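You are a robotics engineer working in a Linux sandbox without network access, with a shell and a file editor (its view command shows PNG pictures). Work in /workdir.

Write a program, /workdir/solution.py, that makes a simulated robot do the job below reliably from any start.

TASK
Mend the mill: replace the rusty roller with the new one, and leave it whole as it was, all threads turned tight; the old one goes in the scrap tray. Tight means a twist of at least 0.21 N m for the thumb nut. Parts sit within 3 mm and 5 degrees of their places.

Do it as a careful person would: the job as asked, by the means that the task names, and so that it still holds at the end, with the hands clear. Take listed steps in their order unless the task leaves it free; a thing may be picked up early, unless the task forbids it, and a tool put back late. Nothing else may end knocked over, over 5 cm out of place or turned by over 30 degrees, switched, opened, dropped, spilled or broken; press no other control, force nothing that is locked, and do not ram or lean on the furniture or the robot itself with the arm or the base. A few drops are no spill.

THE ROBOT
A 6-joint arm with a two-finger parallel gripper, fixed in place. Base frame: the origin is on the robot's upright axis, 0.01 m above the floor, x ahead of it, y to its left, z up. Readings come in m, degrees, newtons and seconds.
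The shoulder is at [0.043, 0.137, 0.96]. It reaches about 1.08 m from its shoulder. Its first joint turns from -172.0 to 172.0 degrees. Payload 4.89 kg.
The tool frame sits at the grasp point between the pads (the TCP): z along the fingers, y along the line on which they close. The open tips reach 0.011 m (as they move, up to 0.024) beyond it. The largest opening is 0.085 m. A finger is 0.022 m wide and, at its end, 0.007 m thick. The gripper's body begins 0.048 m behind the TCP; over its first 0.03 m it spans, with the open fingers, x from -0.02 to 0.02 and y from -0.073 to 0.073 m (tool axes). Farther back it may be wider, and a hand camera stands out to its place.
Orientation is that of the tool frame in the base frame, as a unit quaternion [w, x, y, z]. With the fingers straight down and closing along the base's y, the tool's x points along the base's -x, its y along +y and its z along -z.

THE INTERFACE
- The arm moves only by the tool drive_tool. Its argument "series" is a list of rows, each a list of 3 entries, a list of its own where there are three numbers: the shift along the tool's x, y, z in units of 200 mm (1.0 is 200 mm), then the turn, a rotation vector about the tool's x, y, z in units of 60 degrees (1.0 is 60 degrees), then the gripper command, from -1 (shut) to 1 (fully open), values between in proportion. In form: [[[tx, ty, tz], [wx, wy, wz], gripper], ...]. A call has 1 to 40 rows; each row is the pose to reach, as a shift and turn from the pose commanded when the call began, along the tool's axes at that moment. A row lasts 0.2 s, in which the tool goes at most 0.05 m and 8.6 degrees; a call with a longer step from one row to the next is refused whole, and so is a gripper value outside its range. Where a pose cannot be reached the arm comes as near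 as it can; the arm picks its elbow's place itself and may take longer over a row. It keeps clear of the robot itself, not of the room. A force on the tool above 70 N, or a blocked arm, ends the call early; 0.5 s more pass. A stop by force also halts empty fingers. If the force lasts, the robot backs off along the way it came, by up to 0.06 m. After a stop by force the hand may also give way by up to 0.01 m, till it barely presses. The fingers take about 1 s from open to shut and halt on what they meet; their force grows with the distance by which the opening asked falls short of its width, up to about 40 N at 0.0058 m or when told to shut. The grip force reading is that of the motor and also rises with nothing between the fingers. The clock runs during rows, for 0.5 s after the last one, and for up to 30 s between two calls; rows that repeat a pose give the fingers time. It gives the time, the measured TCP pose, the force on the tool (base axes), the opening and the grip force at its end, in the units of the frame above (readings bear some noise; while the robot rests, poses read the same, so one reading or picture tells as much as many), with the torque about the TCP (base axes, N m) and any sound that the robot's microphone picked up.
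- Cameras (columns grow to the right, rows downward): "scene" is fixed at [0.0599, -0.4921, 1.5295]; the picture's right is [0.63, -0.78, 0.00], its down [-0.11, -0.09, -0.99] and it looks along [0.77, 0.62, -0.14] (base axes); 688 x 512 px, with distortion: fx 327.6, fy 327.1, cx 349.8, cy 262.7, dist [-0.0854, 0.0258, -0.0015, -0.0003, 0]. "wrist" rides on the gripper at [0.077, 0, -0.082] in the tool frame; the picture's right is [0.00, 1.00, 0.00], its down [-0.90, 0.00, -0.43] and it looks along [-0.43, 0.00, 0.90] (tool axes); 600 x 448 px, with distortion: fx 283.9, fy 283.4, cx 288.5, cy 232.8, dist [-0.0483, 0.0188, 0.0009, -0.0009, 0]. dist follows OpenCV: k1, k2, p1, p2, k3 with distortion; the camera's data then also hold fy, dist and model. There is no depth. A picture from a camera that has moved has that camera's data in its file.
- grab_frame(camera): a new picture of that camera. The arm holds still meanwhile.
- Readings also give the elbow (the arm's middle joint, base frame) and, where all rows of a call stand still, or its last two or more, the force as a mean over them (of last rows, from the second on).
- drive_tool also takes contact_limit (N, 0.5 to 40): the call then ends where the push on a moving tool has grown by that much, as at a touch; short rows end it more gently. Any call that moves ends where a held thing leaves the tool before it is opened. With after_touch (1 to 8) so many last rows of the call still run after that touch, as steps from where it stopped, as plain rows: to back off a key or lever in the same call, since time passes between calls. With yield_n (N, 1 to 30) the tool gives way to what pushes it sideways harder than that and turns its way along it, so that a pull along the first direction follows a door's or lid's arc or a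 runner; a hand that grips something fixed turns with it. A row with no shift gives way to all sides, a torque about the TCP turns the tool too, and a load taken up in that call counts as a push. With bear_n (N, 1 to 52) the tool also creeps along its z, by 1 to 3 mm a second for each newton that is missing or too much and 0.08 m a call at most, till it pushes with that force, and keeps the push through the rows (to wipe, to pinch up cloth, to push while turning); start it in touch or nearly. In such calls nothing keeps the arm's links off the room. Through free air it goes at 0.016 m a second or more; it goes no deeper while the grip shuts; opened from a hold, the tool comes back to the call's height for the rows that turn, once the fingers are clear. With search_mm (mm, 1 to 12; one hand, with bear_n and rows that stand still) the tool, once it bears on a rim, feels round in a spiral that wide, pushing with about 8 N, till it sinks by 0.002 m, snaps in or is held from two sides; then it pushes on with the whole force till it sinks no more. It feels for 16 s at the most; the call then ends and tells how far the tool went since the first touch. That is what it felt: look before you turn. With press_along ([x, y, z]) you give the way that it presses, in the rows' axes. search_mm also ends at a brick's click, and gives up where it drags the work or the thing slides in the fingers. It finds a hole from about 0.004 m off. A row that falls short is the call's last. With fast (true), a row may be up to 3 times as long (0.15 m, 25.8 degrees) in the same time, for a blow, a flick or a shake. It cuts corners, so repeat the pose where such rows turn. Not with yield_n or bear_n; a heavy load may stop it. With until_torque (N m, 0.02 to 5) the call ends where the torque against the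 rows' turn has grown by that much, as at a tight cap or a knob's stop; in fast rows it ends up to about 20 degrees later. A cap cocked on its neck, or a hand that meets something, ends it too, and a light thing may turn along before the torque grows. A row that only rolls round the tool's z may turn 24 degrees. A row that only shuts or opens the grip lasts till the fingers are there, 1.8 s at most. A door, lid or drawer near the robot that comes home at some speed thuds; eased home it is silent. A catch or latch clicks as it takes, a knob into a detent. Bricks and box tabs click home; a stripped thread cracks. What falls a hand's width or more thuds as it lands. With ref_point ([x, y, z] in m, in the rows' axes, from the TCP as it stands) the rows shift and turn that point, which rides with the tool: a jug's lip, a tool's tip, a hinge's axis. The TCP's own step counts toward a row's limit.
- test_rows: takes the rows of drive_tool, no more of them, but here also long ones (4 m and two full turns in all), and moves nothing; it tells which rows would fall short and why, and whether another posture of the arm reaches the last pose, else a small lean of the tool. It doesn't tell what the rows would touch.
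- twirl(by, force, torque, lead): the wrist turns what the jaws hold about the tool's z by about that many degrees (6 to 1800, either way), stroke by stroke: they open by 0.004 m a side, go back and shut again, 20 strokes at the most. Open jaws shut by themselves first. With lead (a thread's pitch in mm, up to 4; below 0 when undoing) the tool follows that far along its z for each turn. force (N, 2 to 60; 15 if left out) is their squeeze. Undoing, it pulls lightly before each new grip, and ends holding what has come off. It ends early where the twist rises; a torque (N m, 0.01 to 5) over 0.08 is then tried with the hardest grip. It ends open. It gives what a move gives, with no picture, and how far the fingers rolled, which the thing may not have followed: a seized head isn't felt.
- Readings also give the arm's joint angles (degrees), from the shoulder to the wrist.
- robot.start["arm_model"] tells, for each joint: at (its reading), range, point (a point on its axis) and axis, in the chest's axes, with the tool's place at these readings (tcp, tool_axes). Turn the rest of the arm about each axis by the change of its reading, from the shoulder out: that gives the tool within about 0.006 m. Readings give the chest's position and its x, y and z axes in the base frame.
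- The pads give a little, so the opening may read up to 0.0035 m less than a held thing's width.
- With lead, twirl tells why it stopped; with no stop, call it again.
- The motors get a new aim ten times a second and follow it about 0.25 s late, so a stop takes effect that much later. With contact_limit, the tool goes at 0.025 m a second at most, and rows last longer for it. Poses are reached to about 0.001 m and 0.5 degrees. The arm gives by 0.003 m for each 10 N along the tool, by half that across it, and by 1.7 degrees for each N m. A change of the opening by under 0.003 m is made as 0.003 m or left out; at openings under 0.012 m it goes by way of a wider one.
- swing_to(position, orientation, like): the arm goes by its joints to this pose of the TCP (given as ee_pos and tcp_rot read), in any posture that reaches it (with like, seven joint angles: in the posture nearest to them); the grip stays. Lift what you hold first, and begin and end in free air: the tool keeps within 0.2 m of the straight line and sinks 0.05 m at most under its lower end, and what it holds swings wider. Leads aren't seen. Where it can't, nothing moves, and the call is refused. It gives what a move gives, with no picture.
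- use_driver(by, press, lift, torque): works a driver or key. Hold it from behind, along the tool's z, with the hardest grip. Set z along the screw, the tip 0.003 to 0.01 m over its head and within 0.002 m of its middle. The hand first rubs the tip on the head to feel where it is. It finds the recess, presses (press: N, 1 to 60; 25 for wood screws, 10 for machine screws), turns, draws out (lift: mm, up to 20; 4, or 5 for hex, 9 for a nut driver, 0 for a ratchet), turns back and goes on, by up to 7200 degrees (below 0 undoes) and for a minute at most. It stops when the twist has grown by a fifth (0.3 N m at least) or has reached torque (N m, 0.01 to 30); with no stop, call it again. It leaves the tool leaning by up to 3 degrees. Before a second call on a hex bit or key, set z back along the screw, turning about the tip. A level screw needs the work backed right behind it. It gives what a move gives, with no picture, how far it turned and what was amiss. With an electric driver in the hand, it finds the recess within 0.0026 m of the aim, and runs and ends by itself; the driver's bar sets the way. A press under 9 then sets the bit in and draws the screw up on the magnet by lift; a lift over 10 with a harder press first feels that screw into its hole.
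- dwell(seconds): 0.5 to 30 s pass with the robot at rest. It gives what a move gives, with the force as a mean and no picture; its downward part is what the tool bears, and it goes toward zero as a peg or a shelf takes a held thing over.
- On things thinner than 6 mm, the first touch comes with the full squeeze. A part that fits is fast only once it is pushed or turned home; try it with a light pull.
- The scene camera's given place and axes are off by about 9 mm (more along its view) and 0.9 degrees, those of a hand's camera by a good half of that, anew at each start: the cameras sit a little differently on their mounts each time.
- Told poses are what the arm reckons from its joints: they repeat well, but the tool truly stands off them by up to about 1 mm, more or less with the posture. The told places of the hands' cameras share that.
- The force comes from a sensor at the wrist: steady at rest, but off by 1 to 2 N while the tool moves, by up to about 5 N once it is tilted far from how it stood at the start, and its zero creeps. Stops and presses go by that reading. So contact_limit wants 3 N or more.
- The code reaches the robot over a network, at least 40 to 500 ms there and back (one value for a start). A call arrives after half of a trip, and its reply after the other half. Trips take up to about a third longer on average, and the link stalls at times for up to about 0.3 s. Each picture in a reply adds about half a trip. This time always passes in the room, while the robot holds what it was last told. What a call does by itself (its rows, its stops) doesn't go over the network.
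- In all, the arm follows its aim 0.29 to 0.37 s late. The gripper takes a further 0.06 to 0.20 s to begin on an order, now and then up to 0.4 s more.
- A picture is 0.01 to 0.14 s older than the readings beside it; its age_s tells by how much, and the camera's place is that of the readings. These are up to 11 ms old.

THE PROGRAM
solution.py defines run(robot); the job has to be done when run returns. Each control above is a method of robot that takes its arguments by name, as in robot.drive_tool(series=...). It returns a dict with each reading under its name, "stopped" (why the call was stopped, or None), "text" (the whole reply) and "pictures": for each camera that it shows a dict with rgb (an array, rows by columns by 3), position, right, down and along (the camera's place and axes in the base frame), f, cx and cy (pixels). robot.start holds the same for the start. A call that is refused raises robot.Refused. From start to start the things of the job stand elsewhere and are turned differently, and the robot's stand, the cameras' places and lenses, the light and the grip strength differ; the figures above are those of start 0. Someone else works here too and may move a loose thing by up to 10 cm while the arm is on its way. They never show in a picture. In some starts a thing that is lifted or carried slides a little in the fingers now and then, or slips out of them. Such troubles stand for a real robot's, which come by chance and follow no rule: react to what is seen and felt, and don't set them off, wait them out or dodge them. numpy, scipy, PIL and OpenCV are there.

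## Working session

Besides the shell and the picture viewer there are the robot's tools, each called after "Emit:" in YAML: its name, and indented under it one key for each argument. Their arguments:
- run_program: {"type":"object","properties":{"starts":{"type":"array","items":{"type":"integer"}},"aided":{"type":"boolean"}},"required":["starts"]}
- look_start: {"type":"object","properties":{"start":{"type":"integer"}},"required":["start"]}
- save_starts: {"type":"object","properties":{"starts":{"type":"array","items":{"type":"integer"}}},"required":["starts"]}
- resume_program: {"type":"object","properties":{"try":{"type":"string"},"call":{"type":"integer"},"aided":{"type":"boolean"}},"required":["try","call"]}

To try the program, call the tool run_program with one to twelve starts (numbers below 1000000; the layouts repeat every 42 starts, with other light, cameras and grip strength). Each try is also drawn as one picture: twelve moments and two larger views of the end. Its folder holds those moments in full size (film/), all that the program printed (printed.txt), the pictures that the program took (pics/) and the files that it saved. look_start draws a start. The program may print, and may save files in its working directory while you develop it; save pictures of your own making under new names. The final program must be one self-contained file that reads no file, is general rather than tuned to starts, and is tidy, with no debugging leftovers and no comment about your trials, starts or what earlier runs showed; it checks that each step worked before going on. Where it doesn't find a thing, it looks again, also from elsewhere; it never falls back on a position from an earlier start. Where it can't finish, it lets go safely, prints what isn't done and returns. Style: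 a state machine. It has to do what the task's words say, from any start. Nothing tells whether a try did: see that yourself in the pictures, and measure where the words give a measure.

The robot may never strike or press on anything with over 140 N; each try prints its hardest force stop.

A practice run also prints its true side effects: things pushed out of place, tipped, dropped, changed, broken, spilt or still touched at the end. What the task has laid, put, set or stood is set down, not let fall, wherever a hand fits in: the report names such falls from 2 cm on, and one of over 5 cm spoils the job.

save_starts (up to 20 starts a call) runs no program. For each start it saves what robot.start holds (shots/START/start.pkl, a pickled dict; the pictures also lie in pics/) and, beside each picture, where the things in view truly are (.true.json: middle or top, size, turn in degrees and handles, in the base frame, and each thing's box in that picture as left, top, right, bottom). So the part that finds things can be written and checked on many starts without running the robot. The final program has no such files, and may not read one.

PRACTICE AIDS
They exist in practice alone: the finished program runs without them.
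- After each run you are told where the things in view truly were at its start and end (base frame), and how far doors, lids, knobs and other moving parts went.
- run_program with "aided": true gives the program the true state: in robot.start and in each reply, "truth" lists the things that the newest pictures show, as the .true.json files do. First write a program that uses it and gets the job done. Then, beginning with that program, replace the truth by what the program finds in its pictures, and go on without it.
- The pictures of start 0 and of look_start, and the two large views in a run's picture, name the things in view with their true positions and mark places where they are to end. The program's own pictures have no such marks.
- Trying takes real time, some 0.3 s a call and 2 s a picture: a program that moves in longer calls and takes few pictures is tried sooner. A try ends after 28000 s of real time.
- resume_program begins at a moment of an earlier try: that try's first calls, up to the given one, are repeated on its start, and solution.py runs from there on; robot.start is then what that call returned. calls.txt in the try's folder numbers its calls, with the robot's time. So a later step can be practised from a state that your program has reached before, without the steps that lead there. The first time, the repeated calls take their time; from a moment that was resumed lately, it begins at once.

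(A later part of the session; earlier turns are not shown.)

```bash
cd /workdir && cat src/g_job.py
```

```text
# ---------------------------------------------------------------- the job

TORQUE = 0.36                       # N m asked of the wrist for a nut
SURVEY = [(0, 10, 150, 90, 0), (70, -40, 150, 165, 15), (-200, -30, 160, 90, 0), (-70, -40, 150, 15, 15),
          (150, -30, 160, 90, 0), (330, 20, 160, 125, 0), (60, -120, 150, 80, 25)]      # x, y, z, heading, pitch
SECOND_LOOKS = [(350, 0), (100, 130), (100, -130), (-200, -80), (-200, 130)]           # spots on the table
LYING = 85.5                        # a roller's tilt when it lies on its gear and its body
ENTRY = {CRANK: 22, BRIDGE: 44, NUT: 9}     # how far a part is lifted till it comes free
THREAD = 7.5                        # how far over its seat a nut's thread begins


def laid_down(hold):
    """The axes of a roller that lies along x under the hand that holds it."""
    return rot(Y * LYING) @ rot(-Z * bearing(hold.inv().axis))


def all_turns(poses):
    return [pose.spun(angle) for pose in poses for angle in range(0, 360, 20)]


class Job(Worker):
    """The steps of the repair.  Each checks its own result and may be run again after a trouble."""

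    def find_mill(self):
        arm = self.arm
        outward = bearing(arm.pose.p)
        home = rot(Z * outward) @ vec(np.clip(norm(arm.pose.p[:2]), 640, 700), 0, np.clip(arm.pose.p[2], 1130, 1180))
        arm.go(arm.aim.at_height(max(home[2], arm.aim.p[2])).shifted((home - arm.aim.p) * (0.3, 0.3, 0)))
        arm.go(Pose(home, arm.aim.R))
        doubtful = []
        for turn in (0, -50, 50, -100, 100):
            arm.go(Pose(home, down(outward + turn, 15)))
            merit, guess = spot_mill([self.see()])
            if merit < 0.85:
                doubtful.append((merit, guess))
            elif self.survey(guess):
                return
        if not any(self.survey(guess) for merit, guess in sorted(doubtful, key=lambda d: -d[0]) if merit > 0.4):
            raise Trouble('the mill is not to be seen')

    def survey(self, guess):
        """Views what may be the mill from all sides; true if it is, and the bench is then laid out."""
        arm, views = self.arm, []
        for side in (-9, 9):
            place = rot(Z * (bearing(guess.p) + side)) @ vec(np.clip(norm(guess.p[:2]) - 130, 500, 720), 0, 1110)
            arm.go(self.within_reach(Pose(place, down(bearing(guess.p) - 2 * side, 8))))
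            views.append(self.see())
        merit, mill = spot_mill(views)
        mill = max((mill, mill.spun(180)), key=lambda pose: pose.R[:, 1] @ pose.p)
        if merit < 0.5 or calibrate(views, mill, self.mount, 30)[2] < 0.5:
            return False
        for x, y, z, heading, pitch in SURVEY:
            arm.go(self.within_reach(mill @ Pose([x, y, z], down(heading, pitch))))
            views.append(self.see())
        mill, mount, agreement = calibrate(views, mill, self.mount, 30)
        if agreement < 0.55:
            arm.go(self.within_reach(arm.aim.at_height(1130)))
            return False
        self.mount, self.bench, self.views = mount, Bench(mill), views
        self.gains = self.bench.colour_gains(views)
        for view in views:
            view.sort_colours(self.gains)
        self.bench.chart(views, 160)
        return True

    def gauge_mill(self):
        """Feels the bridge's height, and fits mill and camera again with close views."""
        arm, mill = self.arm, self.bench.mill
        touch = mill @ Pose([-58, 12, 6 + tip_reach(0)], down(0))
        self.travel(touch.raised(45))
        views = self.views + [self.see()]
        arm.jaws(0)
        arm.go(touch.raised(20), 8, within=0.5)
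        hanging = arm.weigh()
        touched = arm.feel(touch.raised(-8), limit=3.5, step=1.2)
        arm.ease(hanging + 2)
        error = arm.pose.p[2] - touch.p[2]
        arm.go(touch.raised(45), 8)
        arm.jaws(85)
        if not touched or abs(error) > 6:
            raise Trouble('the bridge is not felt where it is seen')
        self.travel(self.within_reach(mill @ Pose([88, 0, 75], down(180))))
        views.append(self.see())
        mill, self.mount, _ = calibrate(views, mill.raised(error), self.mount, 0.01)
        self.bench, self.views = Bench(mill), views
        self.bench.chart(views, 160)

    def find_things(self):
        bench, views = self.bench, self.views
        elsewhere = [bench.mill([x, y, TABLE]) for x, y in SECOND_LOOKS]
        for name in ('tray', 'stand', 'new roller'):
            pose, merit = bench.find(name, views)
            if pose and merit < SURE:
                views = views + self.two_views(name, pose(SHAPES[name].middle))
                pose, merit = bench.find(name, views)
            for place in elsewhere:
                if merit > FOUND:
                    break
                views = views + [self.inspect(place, views, 320)]
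                pose, merit = bench.find(name, views)
            if merit > 0.7 * FOUND:
                bench.poses[name] = pose
                bench.lost.discard(name)
            elif name != 'stand':
                raise Trouble('the %s is not to be seen' % name)
        bench.chart(views, 45)
        self.views = []

    # -- crank, nuts and bridge

    def set_upright(self, name):
        """A part that lies so that it can't be gripped from above is stood on the free table."""
        for _ in range(6):
            pose = self.bench.poses[name]
            if self.choose(name, pose, plain_grips) or self.bench.mounted(name):
                break
            if self.choose(name, pose, slanted_grips):
                self.reach_for(name, slanted_grips)
                self.take(name)
                self.lift(25)
                self.park()
                self.search(name)
            else:
                self.draw_out(name, slanted_grips)

    def pick(self, name):
        """Takes up a part, off the mill or from where it lies."""
        self.set_upright(name)
        self.reach_for(name, plain_grips)
        mounted = self.bench.mounted(name)
        if mounted and name in STUDS:
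            if 'come off' not in self.arm.twirl(-1):
                self.arm.jaws(self.grip.opening)
                raise Trouble('the %s does not come off' % name)
            self.bench.poses[name] = self.arm.pose @ self.grip.pose.inv()
        self.take(name)
        self.lift(ENTRY[SHAPES[name]] + 7 if mounted else 20)
        if mounted:
            self.pass_behind()

    def pass_behind(self):
        """The crank leaves and nears the mill by its back, so that a fall would end far from the table's edge."""
        pose = self.bench.seat('crank').raised(ENTRY[CRANK] + 9).shifted(self.bench.mill.R @ Y * 95)
        tool = self.within_reach(self.tool_for(pose))
        if self.held == 'crank' and self.route_to(tool):
            self.travel(tool)

    def take_off(self, name):
        """Gets a part off the mill and upright onto the table."""
        bench, pose = self.bench, self.bench.poses[name]
        in_reach = self.choose(name, pose, plain_grips) or self.choose(name, pose, slanted_grips)
        if name in bench.lost or bench.height_of(name) < 40 and not in_reach:
            return      # it has fallen, and has to wait till the mill is open
        self.set_upright(name)
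        if bench.height_of(name) > 6:
            self.pick(name)
            self.park()

    def take_off_bridge(self):
        if 'bridge' in self.bench.lost:
            self.search('bridge')
        self.take_off('bridge')

    def gather(self):
        """With the mill open, looks again for what is lost and fetches out what has fallen in."""
        for name in ('bridge', 'crank', *STUDS):
            if name in self.bench.lost:
                self.search(name)
            self.take_off(name)

    def put_aside(self):
        name = self.held
        if 'roller' not in name:
            self.park()
        elif self.taken_from.tilt > 20:
            self.set_down(self.carry(lambda hold: self.handy(self.lying_places(name, hold)), 14))
        else:
            self.stand_down(lambda hold: all_turns(self.standing_places(name)))

    def fit_nut(self, name):
        arm, bench = self.arm, self.bench
        self.pick(name)
        start = bench.seat(name).raised(THREAD)
        ahead = bearing(start.p) - bearing(-self.tool_for(start).R[:, 0])
        start = self.carry(lambda hold: [start.spun(ahead + side) for side in (0, 45, -45, 90, -90)], 12)
        arm.ease(self.insert(start, ENTRY[NUT], slack=4) + 2)
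        bench.poses[name], self.held = start, None
        arm.jaws(self.grip.opening)
        arm.go(start @ self.grip.pose, 4, within=0.5)
        tight = 'rose to the torque' in arm.twirl(1, torque=TORQUE)
        arm.jaws(self.grip.opening)
        arm.go(arm.pose.raised(45), 8)
        if not (self.sits(name) and tight):
            raise Trouble('the %s does not go tight on the bridge' % name)

    def put_on(self, name, **search):
        self.pick(name)
        self.pass_behind()
        seat, entry = self.bench.seat(name), ENTRY[SHAPES[name]]
        seat = self.carry(lambda hold: [Pose(seat.p).spun(seat.yaw)], entry + 5)
        self.let_go(self.insert(seat, entry, **search))
        if not self.sits(name):
            raise Trouble('the %s does not sit in its place' % name)

    def sits(self, name, views=None):
        """Looks whether a part is in its place on the mill."""
        bench, shape, roller = self.bench, SHAPES[name], 'roller' in name
        seat, mark = bench.seat(name), Z * 100 if roller else shape.middle
        views = views or self.two_views(name, seat(mark), nearest=160)
        pose = fit(views, shape, seat, [3, 3, 3, 3, 3, 5], bench.things(name))[0]
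        error = seat.inv() @ pose
        off = error(mark) - mark
        turned = abs(error.yaw) > (4.5 if shape in (CRANK, BRIDGE, DRIVE_ROLLER) else 180)
        if (bench.merit(name, views, pose) > 0.75 * FOUND and not turned and error.tilt < 4.5
                and norm(off[:2]) < 2.5 and abs(off[2]) < (5 if roller else 2.5)):
            bench.poses[name] = seat
            bench.seated.add(name)
            return True
        bench.seated.discard(name)
        return False

    def seat_bushes(self):
        """The bushes only stick in the bridge, and a knock can push them up: the finger tips press them home."""
        arm, mill, opening = self.arm, self.bench.mill, 14
        for at in AXLES:
            tools = [mill @ Pose([*at, 16 + tip_reach(opening)], down(heading)) for heading in (105, 15, -75, -165)]
            tool = max(tools, key=lambda pose: self.room(pose.raised(35), opening))
            self.travel(tool.raised(35))
            arm.jaws(opening)
            arm.go(tool.raised(28), 8, within=0.4)
            hanging = arm.weigh()
            arm.feel(tool.raised(-3), limit=4)
            arm.ease(hanging + 3)
            for force in (22, 35, 45):
                if 0.8 < arm.pose.p[2] - tool.p[2] < 15:
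                    arm.press(force)
                    arm.ease(hanging + 3)
            rise = arm.pose.p[2] - tool.p[2]
            arm.go(tool.raised(45), 8)
            if rise > 2:
                raise Trouble('a bush does not go home')

    # -- the rollers

    def aside(self, name):
        """The level direction in which a roller comes clear of the other two."""
        x = self.bench.mill.inv()(self.bench.seat(name).p)[0]
        return self.bench.mill.R @ (Y if name == 'drive roller' else unit([x, -44, 0]))

    def standing_places(self, name):
        """Upright poses for a roller: in the stand if that is free, else on the table."""
        bench = self.bench
        spots = [Pose(bench.poses['stand'](Z * 7))] if 'stand' in bench.poses else []
        spots = [spot for spot in spots if bench.clearance([(SHAPES[name], spot)], (name, 'stand')) > 8]
        return spots + self.table_places(name)[:1]

    def lying_places(self, name, hold):
        return self.table_places(name, laid_down(hold), range(0, 360, 45))

    def stand_down(self, places):
        """Stands the held roller on its lower pin."""
        pose = self.carry(places, 18)
        if pose.p[2] > self.bench.floor + 4:
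            self.let_go(self.insert(pose, 13, pace=2.8, slack=5))
        else:
            self.set_down(pose)

    def tray_places(self, hold):
        """Poses of the rusty roller lying on the tray's floor, with the hand above it."""
        tray = self.bench.poses['tray']
        return [resting(RUSTY_ROLLER, rot(Z * (tray.yaw + way + slant)) @ laid_down(hold), tray([0, along, 4]))
                for slant, along, way in product((0, 15, -15), (0, 18, -18), (90, -90))]

    def mill_places(self, name):
        """A roller's poses in its socket with the teeth in mesh, as a function of the hold."""
        seat = self.bench.seat(name)
        return lambda hold: [seat.spun(angle) for angle in np.arange(0, 360, 90 if name == 'drive roller' else TOOTH)]

    def spots_for(self, name, grips, places):
        """The standing places from which the roller can be taken on with one of the grips, at all turns."""
        return all_turns([spot for spot in self.standing_places(name) if self.choose(name, spot, grips, places)])

    def pick_roller(self, name, places=None):
        """Takes a standing roller by its journal; from its socket it is led out round the drive roller's gear."""
        arm = self.arm
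        self.reach_for(name, journal_grips, places)
        mounted = self.bench.mounted(name)
        self.take(name)
        self.lift(19 if mounted else 25)
        if mounted:
            arm.go(arm.aim.shifted(6 * self.aside(name) + 2 * Z), 3)
            arm.go(arm.aim.raised(14), 5)
            arm.go(arm.aim.shifted(20 * self.aside(name)), 5)

    def clear_tray(self):
        """A new roller that lies in or against the tray is stood up elsewhere."""
        poses = self.bench.poses
        if 'new roller' in self.bench.loose() and gap(NEW_ROLLER, poses['new roller'], TRAY, poses['tray']) < 8:
            self.stand_up('new roller')

    def draw_rusty_roller(self):
        """Stands the rusty roller where it can be taken by its body."""
        name, pose = 'rusty roller', self.bench.poses['rusty roller']
        on_table = self.bench.height_of(name) < 11
        if pose.tilt < 20 and not (on_table and self.choose(name, pose, body_grips, self.tray_places)):
            self.pick_roller(name)
            self.stand_down(lambda hold: self.spots_for(name, body_grips, self.tray_places))

    def scrap_rusty_roller(self):
        name = 'rusty roller'
        if self.scrapped():
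            return
        self.clear_tray()
        self.draw_rusty_roller()
        self.pick_by_body(name, self.tray_places)
        self.set_down(self.carry(self.tray_places, 30))
        if not self.scrapped():
            raise Trouble('the rusty roller does not lie in the tray')

    def scrapped(self):
        corners = self.locate('tray').inv()(self.locate('rusty roller')(RUSTY_ROLLER.corners))
        return bool((abs(corners) < TRAY.high + 40 * Z).all())

    def pick_by_body(self, name, places=None):
        pose = self.bench.poses[name]
        if pose.tilt > 20 and not self.choose(name, pose, body_grips):
            self.draw_out(name, body_grips)
        self.reach_for(name, body_grips, places)
        self.take(name)
        self.lift(25)

    def stand_up(self, name):
        """Stands a roller where its journal is free for the fingers; out of a tight spot it is first laid elsewhere."""
        spots, pose = self.spots_for(name, journal_grips, self.mill_places(name)), self.bench.poses[name]
        if pose.tilt > 20 and not self.choose(name, pose, body_grips, lambda hold: spots):
            self.pick_by_body(name)
            places = self.handy(self.lying_places(name, self.hold), body_grips, lambda hold: spots)
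            self.set_down(self.carry(lambda hold: places, 14))
            spots = self.spots_for(name, journal_grips, self.mill_places(name))
        self.pick_by_body(name, lambda hold: spots)
        self.stand_down(lambda hold: self.spots_for(name, journal_grips, self.mill_places(name)))

    def fit_roller(self, name):
        arm, places, aside = self.arm, self.mill_places(name), self.aside(name)
        pose = self.locate(name)
        if pose.tilt > 20 or not self.choose(name, pose, journal_grips, places):
            self.stand_up(name)
        self.pick_roller(name, places)
        seat = self.best_place(name, self.hold, self.grip.opening, places(self.hold))[1]
        self.carry(lambda hold: [seat.shifted(26 * aside + 20 * Z)], 13)
        arm.go(self.tool_for(seat.shifted(5 * aside).raised(33)), 5)
        arm.go(self.tool_for(seat.shifted(5 * aside).raised(19)), 5)
        self.let_go(self.insert(seat, 16, pace=1.5, twist=5, slack=4))
        if not self.sits(name):
            raise Trouble('the %s does not stand in its socket' % name)

    def check_rollers(self, *names):
        """Puts back any of these rollers that has been knocked out of its place."""
        views = self.two_views(None, self.bench.mill(-25 * Z))
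        for name in [name for name in names if not self.sits(name, views)]:
            if not self.sits(name):
                self.fit_roller(name)

    def fit_new_roller(self):
        self.check_rollers('drive roller', 'sound roller')
        if not (self.bench.mounted('new roller') and self.sits('new roller')):
            self.fit_roller('new roller')

    def fit_bridge(self):
        if self.bench.height_of('bridge') < 40:
            self.check_rollers('drive roller', 'sound roller', 'new roller')
        self.put_on('bridge', pace=1.0)

    # -- ending

    def recover(self, trouble):
        """Leaves the hand empty and in free air, with every part accounted for."""
        if self.bench is None:
            self.arm.aim = self.arm.pose
            self.arm.feel(self.within_reach(self.arm.pose.at_height(1130)), limit=20, step=5)
        elif isinstance(trouble, Slipped):
            self.find_fallen()
        else:
            self.get_clear()
            if isinstance(trouble, Bumped):
                self.take_stock()
            if self.held:
                self.check_hold()
                self.put_aside()

    def put_down_here(self):
        """The last resort for a held part: straight down till it touches."""
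        if self.held:
            self.arm.feel(self.arm.pose.raised(self.bench.floor - self.lowest(self.arm.pose) - 10))
            self.release()

    def withdraw(self):
        self.travel(self.within_reach(self.bench.mill @ Pose(OPEN_AIR, down(90))))


# Each state: what is done in it, and the state that follows.
STATES = {
    'find the mill': (Job.find_mill, 'gauge the mill'),
    'gauge the mill': (Job.gauge_mill, 'find the loose things'),
    'find the loose things': (Job.find_things, 'take off the crank'),
    'take off the crank': (lambda job: job.take_off('crank'), 'undo the left nut'),
    'undo the left nut': (lambda job: job.take_off('left nut'), 'undo the right nut'),
    'undo the right nut': (lambda job: job.take_off('right nut'), 'take off the bridge'),
    'take off the bridge': (Job.take_off_bridge, 'clear the tray'),
    'clear the tray': (Job.clear_tray, 'draw the rusty roller'),
    'draw the rusty roller': (Job.draw_rusty_roller, 'scrap the rusty roller'),
    'scrap the rusty roller': (Job.scrap_rusty_roller, 'gather the parts'),
    'gather the parts': (Job.gather, 'fit the new roller'),
    'fit the new roller': (Job.fit_new_roller, 'put on the bridge'),
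    'put on the bridge': (Job.fit_bridge, 'tighten the left nut'),
    'tighten the left nut': (lambda job: job.fit_nut('left nut'), 'tighten the right nut'),
    'tighten the right nut': (lambda job: job.fit_nut('right nut'), 'seat the bushes'),
    'seat the bushes': (Job.seat_bushes, 'put on the crank'),
    'put on the crank': (lambda job: job.put_on('crank', twist=4), 'check the tray'),
    'check the tray': (Job.scrap_rusty_roller, 'withdraw'),
    'withdraw': (Job.withdraw, None),
}
TRIES = 4


def give_up(job, state, trouble):
    """Lets go safely and tells what is left."""
    steps = (lambda: job.recover(trouble), job.put_down_here, job.withdraw)
    for step in steps if job.bench else steps[:1]:
        try:
            step()
        except (Trouble, job.arm.robot.Refused) as further:
            print('While letting go:', further)
    left = []
    while state:
        left.append(state)
        state = STATES[state][1]
    print('Not done:', '; '.join(left))


def run(robot):
    job, state, troubles = Job(robot), 'find the mill', []
    while state and len(troubles) < TRIES:
        step, following = STATES[state]
        try:
            if troubles:
                job.recover(troubles[-1])
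            step(job)
            state, troubles = following, []
        except (Trouble, robot.Refused) as trouble:
            print('Trouble in "%s": %s' % (state, trouble))
            troubles.append(trouble)
    if state:
        give_up(job, state, troubles[-1])
```

```bash
cd /workdir && cat src/f_worker.py
```

```text
# ---------------------------------------------------------------- handling

Grip = namedtuple('Grip', 'pose width opening cost')        # pose: the tool in the part's frame
WEIGHTS = {NUT: 0.1, CRANK: 1.3, BRIDGE: 5.3, NEW_ROLLER: 7.0, RUSTY_ROLLER: 7.0}
JOINT_RADIUS = 60.0
PADS = Z * 12                                               # where the pads bear, in the tool frame
CARRY_HEIGHT = 45.0                                         # of a load over the table
OPEN_AIR = vec(0, -100, 220)                                # in the mill frame
AMPLE = 12.0                                                # room round the hand at a grip
UNTURNED = 40.0                                             # cost of a grip that can shift a part but not right it
PROBES = [(0, 0), (1, 0), (-1, 0), (0, 1), (0, -1), (2, 0), (-2, 0), (1, 1), (-1, -1), (1, -1), (-1, 1)]
# For parts that have tumbled: where the fingers can pinch them (middle, direction, width), how they can be put down
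# on their way to upright, and where a pinch may lie on the pads (across, up).
PINCHES = {NUT: [(Z * 2.5, rot(Z * angle)[:, 0], 29.2) for angle in range(0, 180, 30)],
           CRANK: [(vec(77, 0, 62), rot(Z * angle)[:, 0], 26) for angle in (0, 45, -45, 90)]
           + [(Z * 16, Y, 24), (vec(38, 0, 26), Z, 8)],
           BRIDGE: [(X * x, Y, 58) for x in (0, -17, 17)]
           + [(vec(x, y, 0), Z, 12) for x, y in ((0, -20), (30, 20), (-30, 20))]}
SIDES = {NUT: [rot(Y * 90) @ rot(Z * angle) for angle in range(0, 360, 30)], CRANK: [rot(X * 90), rot(X * -90)],
         BRIDGE: [rot(turn) for turn in (X * 35, X * -35, Y * 90, Y * -90)]}
BITES = [(0, 9), (4, 6), (-4, 6), (6.5, 4), (-6.5, 4), (8, 2), (-8, 2)]


def journal_grips(name, pose):
    """Grips from above on a standing roller's journal."""
    grips = []
    for lean in (0, 15, -15, 25, -25, 35, -35, 45):
        depth = (11.5 - 11 * np.sin(np.radians(abs(lean)))) / np.cos(np.radians(lean))
        grips += [Grip(Pose(Z * 125, down(heading, lean)).backed(tip_reach(12) - depth), 12, 30, abs(lean) / 8)
                  for heading in range(0, 360, 15)]
    return grips


def body_grips(name, pose):
    """Grips across a roller's body at its centre of weight; where it lies, from above or shallow and askew."""
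    if pose.tilt > 20:
        over, leans = bearing(pose.R[2]), {55: 0, 65: 1, 80: 8, 95: 9, 115: 10}
        sides = [(0, 11, 0), (15, 11, 2), (-15, 11, 2), (30, 17, 6), (-30, 17, 6)]
    else:
        over, leans = bearing(-pose.p @ pose.R), {55: 0, 65: 1}
        sides = [(side, 11, abs(side) / 60) for side in range(-120, 121, 20)]
    return [Grip(Pose(Z * 55, down(over + side + 180 * (way > 0), way * lean)).backed(back), 40.5, opening,
                 cost + leans[lean] + (60 - opening) / 4)
            for lean, way, opening, (side, back, cost) in product(leans, (1, -1), (60, 52), sides)]


def plain_grips(name, pose):
    """Grips from above on a nut, the crank or the bridge."""
    if name == 'crank':
        return [Grip(Pose(Z * 27.5, down(heading)), 24, 45, cost) for heading, cost in ((180, 0), (0, 8))]
    if name == 'bridge':
        return [Grip(Pose([x, 0, 16], down(heading)), 58, 75, cost) for x, heading, cost
                in ((-17, 0, 0), (17, 180, 2), (17, 0, 6), (-17, 180, 6), (-30, 0, 12), (30, 180, 12))]
    outward = bearing(pose.p) - pose.yaw
    return [Grip(Pose(Z * 18, down(outward + side)), 29.2, 45, abs(side) / 60) for side in range(-90, 91, 30)]


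def stays_above(shape, turn, tool, width):
    """True if the hand, at `tool` in the part's frame, keeps off the table with the part resting at this turn."""
    tool = resting(shape, turn, np.zeros(3)) @ tool
    return (angle_between(tool.axis, -Z) < 68 and tool(CAMERA_BODY.corners)[:, 2].min() > 14
            and tool(hand_shape(width).corners)[:, 2].min() > 0.7)


def ways_to_rest(shape, pose):
    """Turns for putting down a part that is taken at this pose, with their costs: upright, on a side, as it lies."""
    sides = [side for side in SIDES[shape] if Pose(R=side).tilt < pose.tilt - 20]
    return [(RESTS[shape][0][0], 0), *[(side, 20) for side in sides], (pose.R, UNTURNED)]


def slanted_grips(name, pose):
    """Grips on a tumbled part; the nearer to upright it can be put down, the less they cost."""
    shape, grips = SHAPES[name], []
    for (middle, way, width), side, angle in product(PINCHES[shape], (1, -1), range(0, 360, 10)):
        closing, along = side * way, rot(way * angle) @ (X if way[2] else Z)
        axes = np.c_[np.cross(closing, along), closing, along]
        for across, depth in BITES if pose.R[2] @ along < -0.3 else []:
            tool = Pose(middle - axes @ (across, 0, tip_reach(width) - depth), axes)
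            if (stays_above(shape, pose.R, tool, width) and gap(hand_shape(width + 16), tool, shape, Pose(), 5) > 3
                    and gap(CAMERA_BODY, tool, shape, Pose(), 12) > 10):
                turn, cost = next(way for way in ways_to_rest(shape, pose) if stays_above(shape, way[0], tool, width))
                slant = max(angle_between(pose.R @ along, -Z), angle_between(turn @ along, -Z))
                grips.append(Grip(tool, width, width + 16, cost + 9 - depth + slant / 30))
    if shape is BRIDGE:     # as the last resort, by the middle bush
        grips += [Grip(Pose([*DRIVE_AT, 8 + tip_reach(25)], down(heading)), 25.2, 40, 65) for heading in (90, -90)]
    return grips


def righting_grips(name, pose):
    return [grip for grip in slanted_grips(name, pose) if grip.cost < UNTURNED]


def tip_touches(name, pose):
    """The shut finger tips just over the middle of a lying part."""
    cloud, middle = pose(SHAPES[name].cloud), pose(SHAPES[name].cloud.mean(0))
    apart = np.linalg.norm((cloud - middle)[:, :2], axis=1)
    top = cloud[np.argmax(cloud[:, 2] - 0.3 * apart)]
    top = vec(*middle[:2], top[2]) if name in STUDS else top
    return [Grip(pose.inv() @ Pose(top + Z * (3 + abs(pitch) / 6), down(heading, pitch)).backed(tip_reach(0)),
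                 0, 0, abs(pitch) / 10) for heading in range(0, 360, 15) for pitch in (0, 15, -15, 30, 40, 50)]


class Worker:
    """The arm at the bench: it looks, travels, picks up and puts down."""

    def __init__(self, robot):
        self.arm = Arm(robot)
        self.mount, self.gains, self.bench, self.views = np.zeros(7), None, None, []
        self.held = self.grip = self.taken_from = None
        self.hold = self.seen_hold = None                   # the held part in the tool frame, as reckoned and as seen

    # -- moving about

    def load(self, tool):
        return [(SHAPES[self.held], tool @ self.hold)] if self.held else []

    def lowest(self, tool):
        bodies = [(hand_shape(self.arm.width), tool), (CAMERA_BODY, tool)] + self.load(tool)
        return min(pose(shape.corners)[:, 2].min() for shape, pose in bodies)

    def room(self, tool, opening, load=(), skip=()):
        """The clearance round the arm with the tool at this pose; far below zero if it is out of reach."""
        if not self.arm.kin.reaches(tool):
            return -99.0
        hand, floor = hand_shape(opening), self.bench.floor
        if min(pose(shape.corners)[:, 2].min() for shape, pose in [(hand, tool), *load]) < floor - 0.5:
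            return -50.0
        joints = self.bench.distance(self.arm.kin.solve(tool)['chain'][1:], skip, JOINT_RADIUS + 30) - JOINT_RADIUS
        return min(joints, tool(CAMERA_BODY.corners)[:, 2].min() - floor - 10,
                   self.bench.clearance([(CAMERA_BODY, tool)], skip, 40) - 10,
                   self.bench.clearance([(hand, tool), *load], skip))

    def within_reach(self, pose):
        """The pose, moved in or out till the arm reaches it."""
        inward = unit((self.arm.kin.origin - pose.p) * (1, 1, 0))
        shifts = sorted(range(-150, 400, 10), key=abs)
        return next((pose.shifted(inward * s) for s in shifts if self.arm.kin.reaches(pose.shifted(inward * s))), pose)

    def route_to(self, goal, start=None):
        """The lowest way up, across and down to the goal that leaves ample room; None if there is none.

        A load is rather carried round a thing than over it, so that it would not fall far.
        A slanted hand may begin and end along its own axis.
        """
        start, best = start or self.arm.aim, (1.0, None)
        wanted, step, detours = (14, 12, (0, 40, -40, 80, -80)) if self.held else (22, 25, (0,))
        ends = [[pose] + [pose.backed(100)] * (angle_between(pose.axis, -Z) > 18) for pose in (start, goal)]
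        for first, last in product(*ends):
            low = max(first.p[2], last.p[2])
            for height, detour in product(np.arange(low, max(low + 1, self.bench.mill.p[2] + 270), step), detours):
                up, over = self.within_reach(first.at_height(height)), self.within_reach(last.at_height(height))
                aside, ahead = detour * unit(np.cross(over.p - up.p, Z)), 0.1 * (over.p - up.p)
                corners = [up.shifted(aside + ahead), over.shifted(aside - ahead)] if detour else []
                if all(self.bench.from_edge(corner.p) > 80 for corner in corners):
                    route = [start, first, up, *corners, over, last, goal]
                    best = max(best, (self.route_merit(route, wanted, best[0]), route), key=lambda option: option[0])
                if best[0] >= wanted:
                    return best[1]
        return best[1]

    def route_merit(self, route, wanted, to_beat):
        """The least room along a route, with an allowance near its ends; crossing low counts against it."""
        legs = [self.arm.path(a, b, 15, 12) for a, b in zip(route, route[1:])]
        across, merit = sum(legs[2:-2], []), wanted
        if len(across) > 4:
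            level = self.bench.floor + CARRY_HEIGHT if self.held else self.bench.skyline()
            merit += min(min(self.lowest(pose) for pose in across) - level, 0) / 10
        for pose in sum(legs[:2] + legs[-2:], across):
            if merit <= to_beat:
                break
            room = self.room(pose, self.arm.width, self.load(pose))
            from_end = min(norm(pose.p - end.p) + norm(rotvec(pose.R @ end.R.T)) for end in (route[0], route[-1]))
            if from_end < 8 or room > np.clip(from_end / 8, 1, 5):
                room += max(0.0, wanted + 3 - 0.2 * from_end)
            merit = min(merit, room)
        return merit

    def travel(self, goal):
        """Moves to the goal, by feel where it is narrow; if there is no direct way, by way of the open air."""
        arm, routes = self.arm, [self.route_to(goal)]
        for axes in (goal.R, arm.aim.R):
            if None in routes:
                midway = self.within_reach(Pose(self.bench.mill(OPEN_AIR), axes))
                routes = [self.route_to(midway), self.route_to(goal, midway)]
        if None in routes:
            raise Trouble('there is no free way for the arm')
        for pose in sum(routes, [])[1:]:
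            change = arm.aim.inv() @ pose
            if norm(change.p) > 0.5 or norm(rotvec(change.R)) > 0.3:
                narrow = any(self.room(tool, arm.width) < 5 for tool in arm.path(arm.aim, pose, 15, 12))
                if narrow and arm.feel(pose, limit=10, step=5):
                    raise Bumped('the hand has met something')
                arm.go(pose, 15 if self.held or pose is goal else 28)

    # -- looking

    def see(self):
        tool = self.arm.pose
        return View(self.arm.picture(), [(hand_shape(self.arm.width), tool)] + self.load(tool), self.mount, self.gains)

    def sight_lines(self, target):
        """Tool axes for looking, each with the direction in which the target is to lie; a held part only turns."""
        if not self.held:
            return [(down(heading, max(0, slant - 16)), down(heading, slant)[:, 2])
                    for slant in (8, 28, 45) for heading in bearing(target) + np.arange(-135, 136, 45)]
        turned = [rot(Z * angle) @ self.arm.aim.R for angle in range(0, 360, 45)]
        return [(axes, min((axes @ unit([up, side, 1]) for up in (0, -0.4)), key=lambda sight: sight[2]))
                for axes in turned for side in (-0.5, 0.5)]

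    def inspect(self, target, earlier=(), nearest=200, skip=()):
        """A new view of the target, from a side that the earlier views don't have."""
        probes = target + vec(*[(x, y, 0) for x in (-25, 0, 25) for y in (-25, 0, 25)])
        things, skyline, options = self.bench.things(*skip), self.bench.skyline(), []
        for axes, sight in self.sight_lines(target):
            tools = [Pose(target - d * sight - axes @ CAMERA_AT, axes) for d in range(nearest, 520, 40)]
            tool = next((t for t in tools if self.lowest(t) > skyline and self.arm.kin.reaches(t, 15, 160)
                         and self.room(t, self.arm.width, self.load(t)) > 20), None)
            if tool is not None:
                eye = tool(CAMERA_AT)
                hidden = np.any([s.hides(p.inv()(eye), p.inv()(probes)) for s, p in things + self.load(tool)], 0)
                novelty = min([angle_between(sight, target - view.eye.p) for view in earlier] + [32])
                options.append((2 * novelty - 100 * hidden.mean() - 0.1 * norm(target - eye)
                                - 0.3 * angle_between(sight, -Z) - 0.05 * norm(rotvec(axes @ self.arm.aim.R.T)), tool))
        for _, tool in sorted(options, key=lambda option: -option[0])[:6]:
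            if self.route_to(tool):
                self.travel(tool)
                return self.see()
        raise Trouble('there is no place to look from')

    def two_views(self, name, target, earlier=(), nearest=200):
        if not self.held and self.arm.opening < 70 and self.room(self.arm.aim, 85) > 8:
            self.arm.jaws(85)
        first = self.inspect(target, earlier, nearest, (name,))
        return [first, self.inspect(target, [*earlier, first], nearest, (name,))]

    def confirm(self, name, views):
        """True if the views show the thing about where it was; its pose is then refined."""
        bench, pose = self.bench, self.bench.poses[name]
        found = bench.settle(name, views, pose, 2.0 * (abs(wrap(pose.tilt, 180)) > 4))
        if bench.merit(name, views, found) < FOUND:
            return False
        bench.poses[name] = found
        return True

    def unmoved(self, name, view):
        """True if the one view shows the thing just where it was."""
        bench, pose = self.bench, self.bench.poses[name]
        found = bench.settle(name, [view], pose, 0.0)
        return norm((found.p - pose.p)[:2]) < 3 and bench.merit(name, [view], found) > 0.7 * FOUND

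    def locate(self, name):
        """Looks at a loose thing from two sides, and searches for it if it isn't where it was."""
        views = self.two_views(name, self.bench.poses[name](SHAPES[name].middle))
        if name in self.bench.lost or not self.confirm(name, views):
            self.search(name, views)
        return self.bench.poses[name]

    def search(self, name, views=()):
< truncated lines 261-271 >
....two_views(name, pose(shape.middle), views[-2:])
                pose, merit = bench.find(name, views, [vec(*pose(shape.middle)[:2], pose(shape.corners)[:, 2].min())])
            if merit > (FOUND if place is last else 0.85 * FOUND):
                bench.poses[name] = pose
                bench.lost.remove(name)
                return
        raise Trouble('the %s is not to be seen' % name)

    def all_as_known(self, view, place):
        """Checks the loose things round a place; false if one of them has been moved."""
        bench = self.bench
        odd = [spot for spot in bench.strangers([view], 10, 16) if norm((spot - place)[:2]) < 200]
        doubtful = [name for name in bench.loose() if any(norm(bench.place_of(name) - spot) < 260 for spot in odd)
                    or self.held and norm((bench.place_of(name) - place)[:2]) < 40]
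        moved = [name for name in doubtful if not self.unmoved(name, view)]
        shifts = [norm(bench.poses[name].p - self.locate(name).p) for name in moved]
        return max(shifts, default=0.0) < 4

    # -- picking up

    def best_place(self, name, hold, opening, poses):
        """The room for the hand and the pose: the first of a part's poses with ample room, else the one with most."""
        best = (-99.0, None)
        for pose in poses:
            tool, room = pose @ hold.inv(), AMPLE
            for check in (tool, tool.backed(45), tool.raised(35)):
                if room > max(best[0], 0):
                    room = min(room, self.room(check, opening, skip=(name,)))
            if room > best[0] and self.arm.kin.reaches(tool, roll=165):
                best = (room, pose)
            if best[0] >= AMPLE:
                break
        return best

    def choose(self, name, pose, grips, places=None, least=1.0):
        """The grip with most room, both at the pose and at one of `places(hold)`; None if none has the least room."""
        best = (-np.inf, None)
        for grip in sorted(grips(name, pose), key=lambda g: g.cost):
            if best[0] >= AMPLE - grip.cost:
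                break
            hold, needed = grip.pose.inv(), max(least, best[0] + grip.cost)
            room = self.best_place(name, hold, grip.opening, [pose])[0]
            if places and room > needed:
                room = min(room, self.best_place(name, hold, grip.opening, places(hold))[0])
            if room > needed:
                best = (room - grip.cost, grip)
        return best[1]

    def reach_for(self, name, grips, places=None):
        """Brings the open fingers round a part, with the best of its `grips(name, pose)`."""
        arm, bench = self.arm, self.bench
        loose = name not in bench.seated
        for attempt in range(5):
            if loose:
                self.locate(name)
            grip = self.choose(name, bench.poses[name], grips, places)
            if grip is None:
                raise Trouble('the hand has no room at the ' + name)
            tool = bench.poses[name] @ grip.pose
            if self.room(arm.aim, grip.opening) < 15:
                arm.go(self.within_reach(arm.aim.raised(20)), 10)
            arm.jaws(grip.opening)
            if not self.approach(tool.backed(45), tool.p):
                continue
            if loose and attempt < 2 and not self.unmoved(name, self.see()):
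                continue
            arm.go(tool.backed(36), 8, within=0.5)
            touched = arm.feel(tool, step=4)
            if norm(arm.pose.p - tool.p) < 2 or not touched:
                arm.go(arm.pose.raised(0.7) if touched else tool, within=0.5)
                self.grip = grip
                return
            arm.go(arm.pose.backed(norm(tool.backed(45).p - arm.pose.p)), 8)
        raise Trouble('the fingers do not get round the ' + name)

    def approach(self, tool, place):
        """Travels to the pose.  If that is down among the loose things, it first looks; false if these have moved."""
        level = self.bench.skyline()
        if self.held:
            level = min(level, max(self.lowest(self.arm.aim) - 3, self.bench.floor + CARRY_HEIGHT + 5))
        depth, opening = level - self.lowest(tool), self.arm.opening
        if depth > 0:
            self.travel(self.within_reach(tool.raised(depth + 3)))
            if not self.all_as_known(self.see(), place):
                return False
        if self.arm.opening != opening:
            self.arm.jaws(opening)
        self.travel(tool)
        return True

    def take(self, name):
        """Shuts the fingers on the part and notes how it looks in them."""
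        arm = self.arm
        arm.jaws(0)
        if abs(arm.width - self.grip.width) > 3.5:
            if arm.width < 3 and name not in self.bench.seated:
                self.bench.disprove(name)
            arm.jaws(self.grip.opening)
            raise Trouble('the fingers did not shut on the ' + name)
        self.bench.seated.discard(name)
        self.taken_from = self.bench.poses.pop(name)
        hold = arm.pose.inv() @ self.taken_from
        self.held, arm.held_width = name, arm.width
        self.hold = hold.shifted(-Y * hold(self.grip.pose(PADS))[1])
        self.seen_hold = self.sight_hold(self.hold, False)[0]

    def sight_hold(self, hold, slid):
        """How the part seems to sit in the fingers, near `hold` or, if it may have `slid`, farther off."""
        view, tool, shape = self.see(), self.arm.pose, SHAPES[self.held]
        view.riders = view.riders[:1]
        pads, covers = tool(PADS), self.bench.things()
        guesses = [(tool @ hold, 0.5)]
        if slid:
            shifts = vec(*[(x, 0, z) for x in range(-10, 11) for z in range(-6, 15)]) @ tool.R.T
            tilted = [(tool @ hold).turned(tool.R[:, 1] * tilt, pads) for tilt in range(-21, 22, 3)]
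            scores = np.array([likeness([view], shape, pose, covers, shifts, 2.0) for pose in tilted])
            guesses += [(tilted[k].shifted(shifts[scores[k].argmax()]), 3.0) for k in np.argsort(-scores.max(1))[:3]]
            guesses.append((tool @ hold, 3.0))
        found = [fit([view], shape, guess, [play, 0.7, play, 0.3, play, play if 'roller' in self.held else 0.5],
                     covers, tool.R, pads, (8, 6, 4, 3, 2, 1.5, 1.5))[0] for guess, play in guesses]
        merits = [self.bench.merit(self.held, [view], pose) for pose in found]
        slides = [tool.inv() @ pose @ hold.inv() for pose in found]
        best = int(np.argmax([merit - 0.02 * norm(slide(PADS) - PADS) - 0.01 * norm(rotvec(slide.R))
                              for merit, slide in zip(merits, slides)]))
        before, after = tool(hold(shape.cloud)), found[best](shape.cloud)
        plain = np.linalg.norm(view.project(after) - view.project(before), axis=1).mean() > 1.5
        if slid and not (plain and np.linalg.norm(after - before, axis=1).max() > 1 and merits[best] > 0.5 * FOUND):
            return hold, merits[best]
        return slides[best] @ hold, merits[best]

    def check_hold(self):
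        """Allows for any slide of the part since it was last seen in the fingers."""
        seen = self.sight_hold(self.seen_hold, True)[0]
        self.hold, self.seen_hold = seen @ self.seen_hold.inv() @ self.hold, seen

    def lift(self, height):
        """Raises the part just taken; if it sticks, it is left where it was."""
        arm, name, start = self.arm, self.held, self.arm.aim
        if arm.feel(start.raised(height), limit=25, step=4):
            arm.feel(start, limit=40)
            self.release()
            raise Trouble('the %s does not come away' % name)

    def draw_out(self, name, grips):
        """Slides a part to where one of the grips has room, with the shut finger tips on its top."""
        arm, bench, shape = self.arm, self.bench, SHAPES[name]
        for other in bench.loose():
            if gap(shape, bench.poses[name], SHAPES[other], bench.poses[other]) < 30:
                self.locate(other)
        pose, spot = bench.poses[name], bench.place_of(name)

        def merit(shift):
            rooms = [bench.clearance([(shape, pose.shifted(share * shift))], (name,)) for share in (0.1, 0.3, 0.6, 1)]
            return 4 * min(rooms) + sum(rooms) + bench.handiness(spot + shift, arm.kin.origin)

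        shifts = [length * rot(Z * angle)[:, 0] for length in (60, 110) for angle in range(0, 360, 15)]
        shifts = sorted(shifts, key=merit, reverse=True)[:12]
        shift = next((s for s in shifts if self.choose(name, pose.shifted(s), grips, least=4)), shifts[0])
        self.reach_for(name, tip_touches, lambda hold: [pose.shifted(shift)])
        arm.feel(arm.aim.raised(-12), limit=4)
        start = arm.aim
        arm.bear([start] * 5 + arm.path(start, start.shifted(shift), 3.5, 2), 5 + 2 * WEIGHTS[shape])
        bench.poses[name] = pose.shifted(shift)
        arm.go(arm.pose.raised(15), 5)
        self.get_clear()
        self.search(name)

    # -- putting down

    def tool_for(self, pose):
        return pose @ self.hold.inv()

    def carry(self, places, height):
        """Brings the held part to this height over the best of its `places(hold)`, and gives that place."""
        for attempt in range(4):
            room, pose = self.best_place(self.held, self.hold, self.grip.opening, places(self.hold))
            if room < 0:
                break
            if self.approach(self.tool_for(pose.raised(height + 12)), pose(SHAPES[self.held].middle)):
                self.check_hold()
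                self.arm.go(self.tool_for(pose.raised(height)), 6, within=0.4)
                return pose
        raise Trouble('there is no free place for the ' + self.held)

    def release(self):
        arm = self.arm
        self.bench.poses[self.held], self.held = arm.pose @ self.hold, None
        arm.jaws(self.grip.opening)
        arm.go(self.within_reach(arm.pose.backed(45)), 8)

    def let_go(self, hanging):
        """Lets the support take the part's weight, opens and backs away."""
        self.arm.ease(hanging + WEIGHTS[SHAPES[self.held]] + 0.5)
        self.release()

    def set_down(self, pose):
        """Lowers the held part till it rests at the pose, and lets go."""
        arm, goal = self.arm, self.tool_for(pose)
        hanging = arm.weigh()
        if not arm.feel(goal.raised(-8), limit=4) or arm.pose.p[2] > goal.p[2] + 6:
            arm.go(arm.pose.raised(20), 8)
            raise Trouble('the %s did not come to rest where it should' % self.held)
        self.let_go(hanging)

    def table_places(self, name, turn=np.eye(3), yaws=(0,)):
        return self.bench.parking(name, [rot(Z * yaw) @ turn for yaw in yaws], self.arm.kin.origin)

    def handy(self, poses, grips=None, places=None):
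        """The first few of the poses to which the held part can be brought, and taken on with one of the grips."""
        name, opening = self.held, self.grip.opening
        return list(islice((pose for pose in poses if self.best_place(name, self.hold, opening, [pose])[0] > 4
                            and self.route_to(self.tool_for(pose.raised(40)))
                            and (not grips or self.choose(name, pose, grips, places, least=7))), 8))

    def parking_places(self, hold):
        """Poses on the table for the held part: upright if the grip allows, else where a new grip can right it."""
        name, shape, grip = self.held, SHAPES[self.held], self.grip
        for turn, _ in ways_to_rest(shape, self.taken_from):
            yaw = bearing(self.arm.pose.R[:, 1]) - bearing(turn @ grip.pose.R[:, 1])
            poses = self.table_places(name, turn, yaw + vec(0, 45, -45, 90, -90, 135, -135, 180))
            if angle_between(grip.pose.axis, -Z) < 1:
                return poses
            if stays_above(shape, turn, grip.pose, grip.width):
                poses = self.handy(poses, righting_grips if Pose(R=turn).tilt > 45 else None)
                if poses:
                    return poses
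        return []

    def park(self):
        self.set_down(self.carry(self.parking_places, 14))

    def insert(self, seat, entry, pace=0.0, twist=0.0, slack=2.5):
        """Lowers the held part from `entry` onto the seat, and gives the upward force while it still hung free.

        Where it catches, it is jiggled, then tried `pace` aside and `twist` turned.
        With no pace, it feels round in a spiral.
        """
        arm, height = self.arm, entry + 3
        hanging = arm.weigh()
        for count, (ahead, aside) in enumerate(PROBES if pace else PROBES[:4]):
            if count % 3 == 1:
                self.check_hold()
            side = unit(arm.pose.R[:, 1] * (1, 1, 0))
            goal = self.tool_for(seat.spun(twist * (0, 1, -1)[count % 3]))
            goal = goal.shifted(pace * (ahead * np.cross(side, Z) + aside * side))
            arm.go(goal.raised(height), 6, within=0.4)
            touched = arm.feel(goal.raised(-slack - 4), limit=3.5, step=1.2)
            sinking = touched
            while sinking and arm.pose.p[2] - goal.p[2] > slack:
                sinking = (arm.press(4, 0.6 * pace) if pace else arm.press(6, search_mm=5)) > 2
            height = arm.pose.p[2] - goal.p[2]
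            if touched and abs(height) < slack:
                return hanging
            height = height + 3 if height > 0 else entry + 3
            arm.go(arm.pose.at_height(goal.p[2] + height), 6)
        arm.go(self.tool_for(seat.raised(entry + 15)), 6)
        raise Trouble('the %s does not go onto its seat' % self.held)

    # -- after a trouble

    def get_clear(self):
        """Backs out and rises by feel, till hand and load are in free air."""
        arm = self.arm
        arm.aim = arm.pose
        for step in range(10):
            if self.room(arm.aim, arm.width, self.load(arm.aim)) > 15 and self.lowest(arm.aim) > self.bench.floor + 40:
                break
            goal = arm.aim.raised(20) if self.held or step > 1 else arm.aim.backed(20)
            arm.feel(self.within_reach(goal), limit=20, step=5)

    def take_stock(self):
        """Rises and looks at every loose thing again."""
        high = self.arm.aim.raised(max(self.bench.mill.p[2] + 40 - self.lowest(self.arm.aim), 0))
        self.arm.feel(self.within_reach(high), limit=10, step=5)
        for name in self.bench.loose():
            self.locate(name)

    def find_fallen(self):
        """Finds the part that has slipped out: back where it was taken from, on its seat, or somewhere below."""
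        bench, name, last = self.bench, self.held, self.arm.pose @ self.hold
        shape, self.held, self.arm.held_width = SHAPES[name], None, 0.0
        near = [pose for pose in (self.taken_from, bench.seat(name)) if norm((pose.p - last.p)[:2]) < 12]
        fallen = resting(shape, last.R, vec(*last(shape.middle)[:2], bench.floor))
        bench.poses[name] = (near + [fallen])[0]
        self.get_clear()
        if near and self.confirm(name, self.two_views(name, near[0](shape.middle))):
            return
        bench.poses[name] = fallen
        self.search(name)
```

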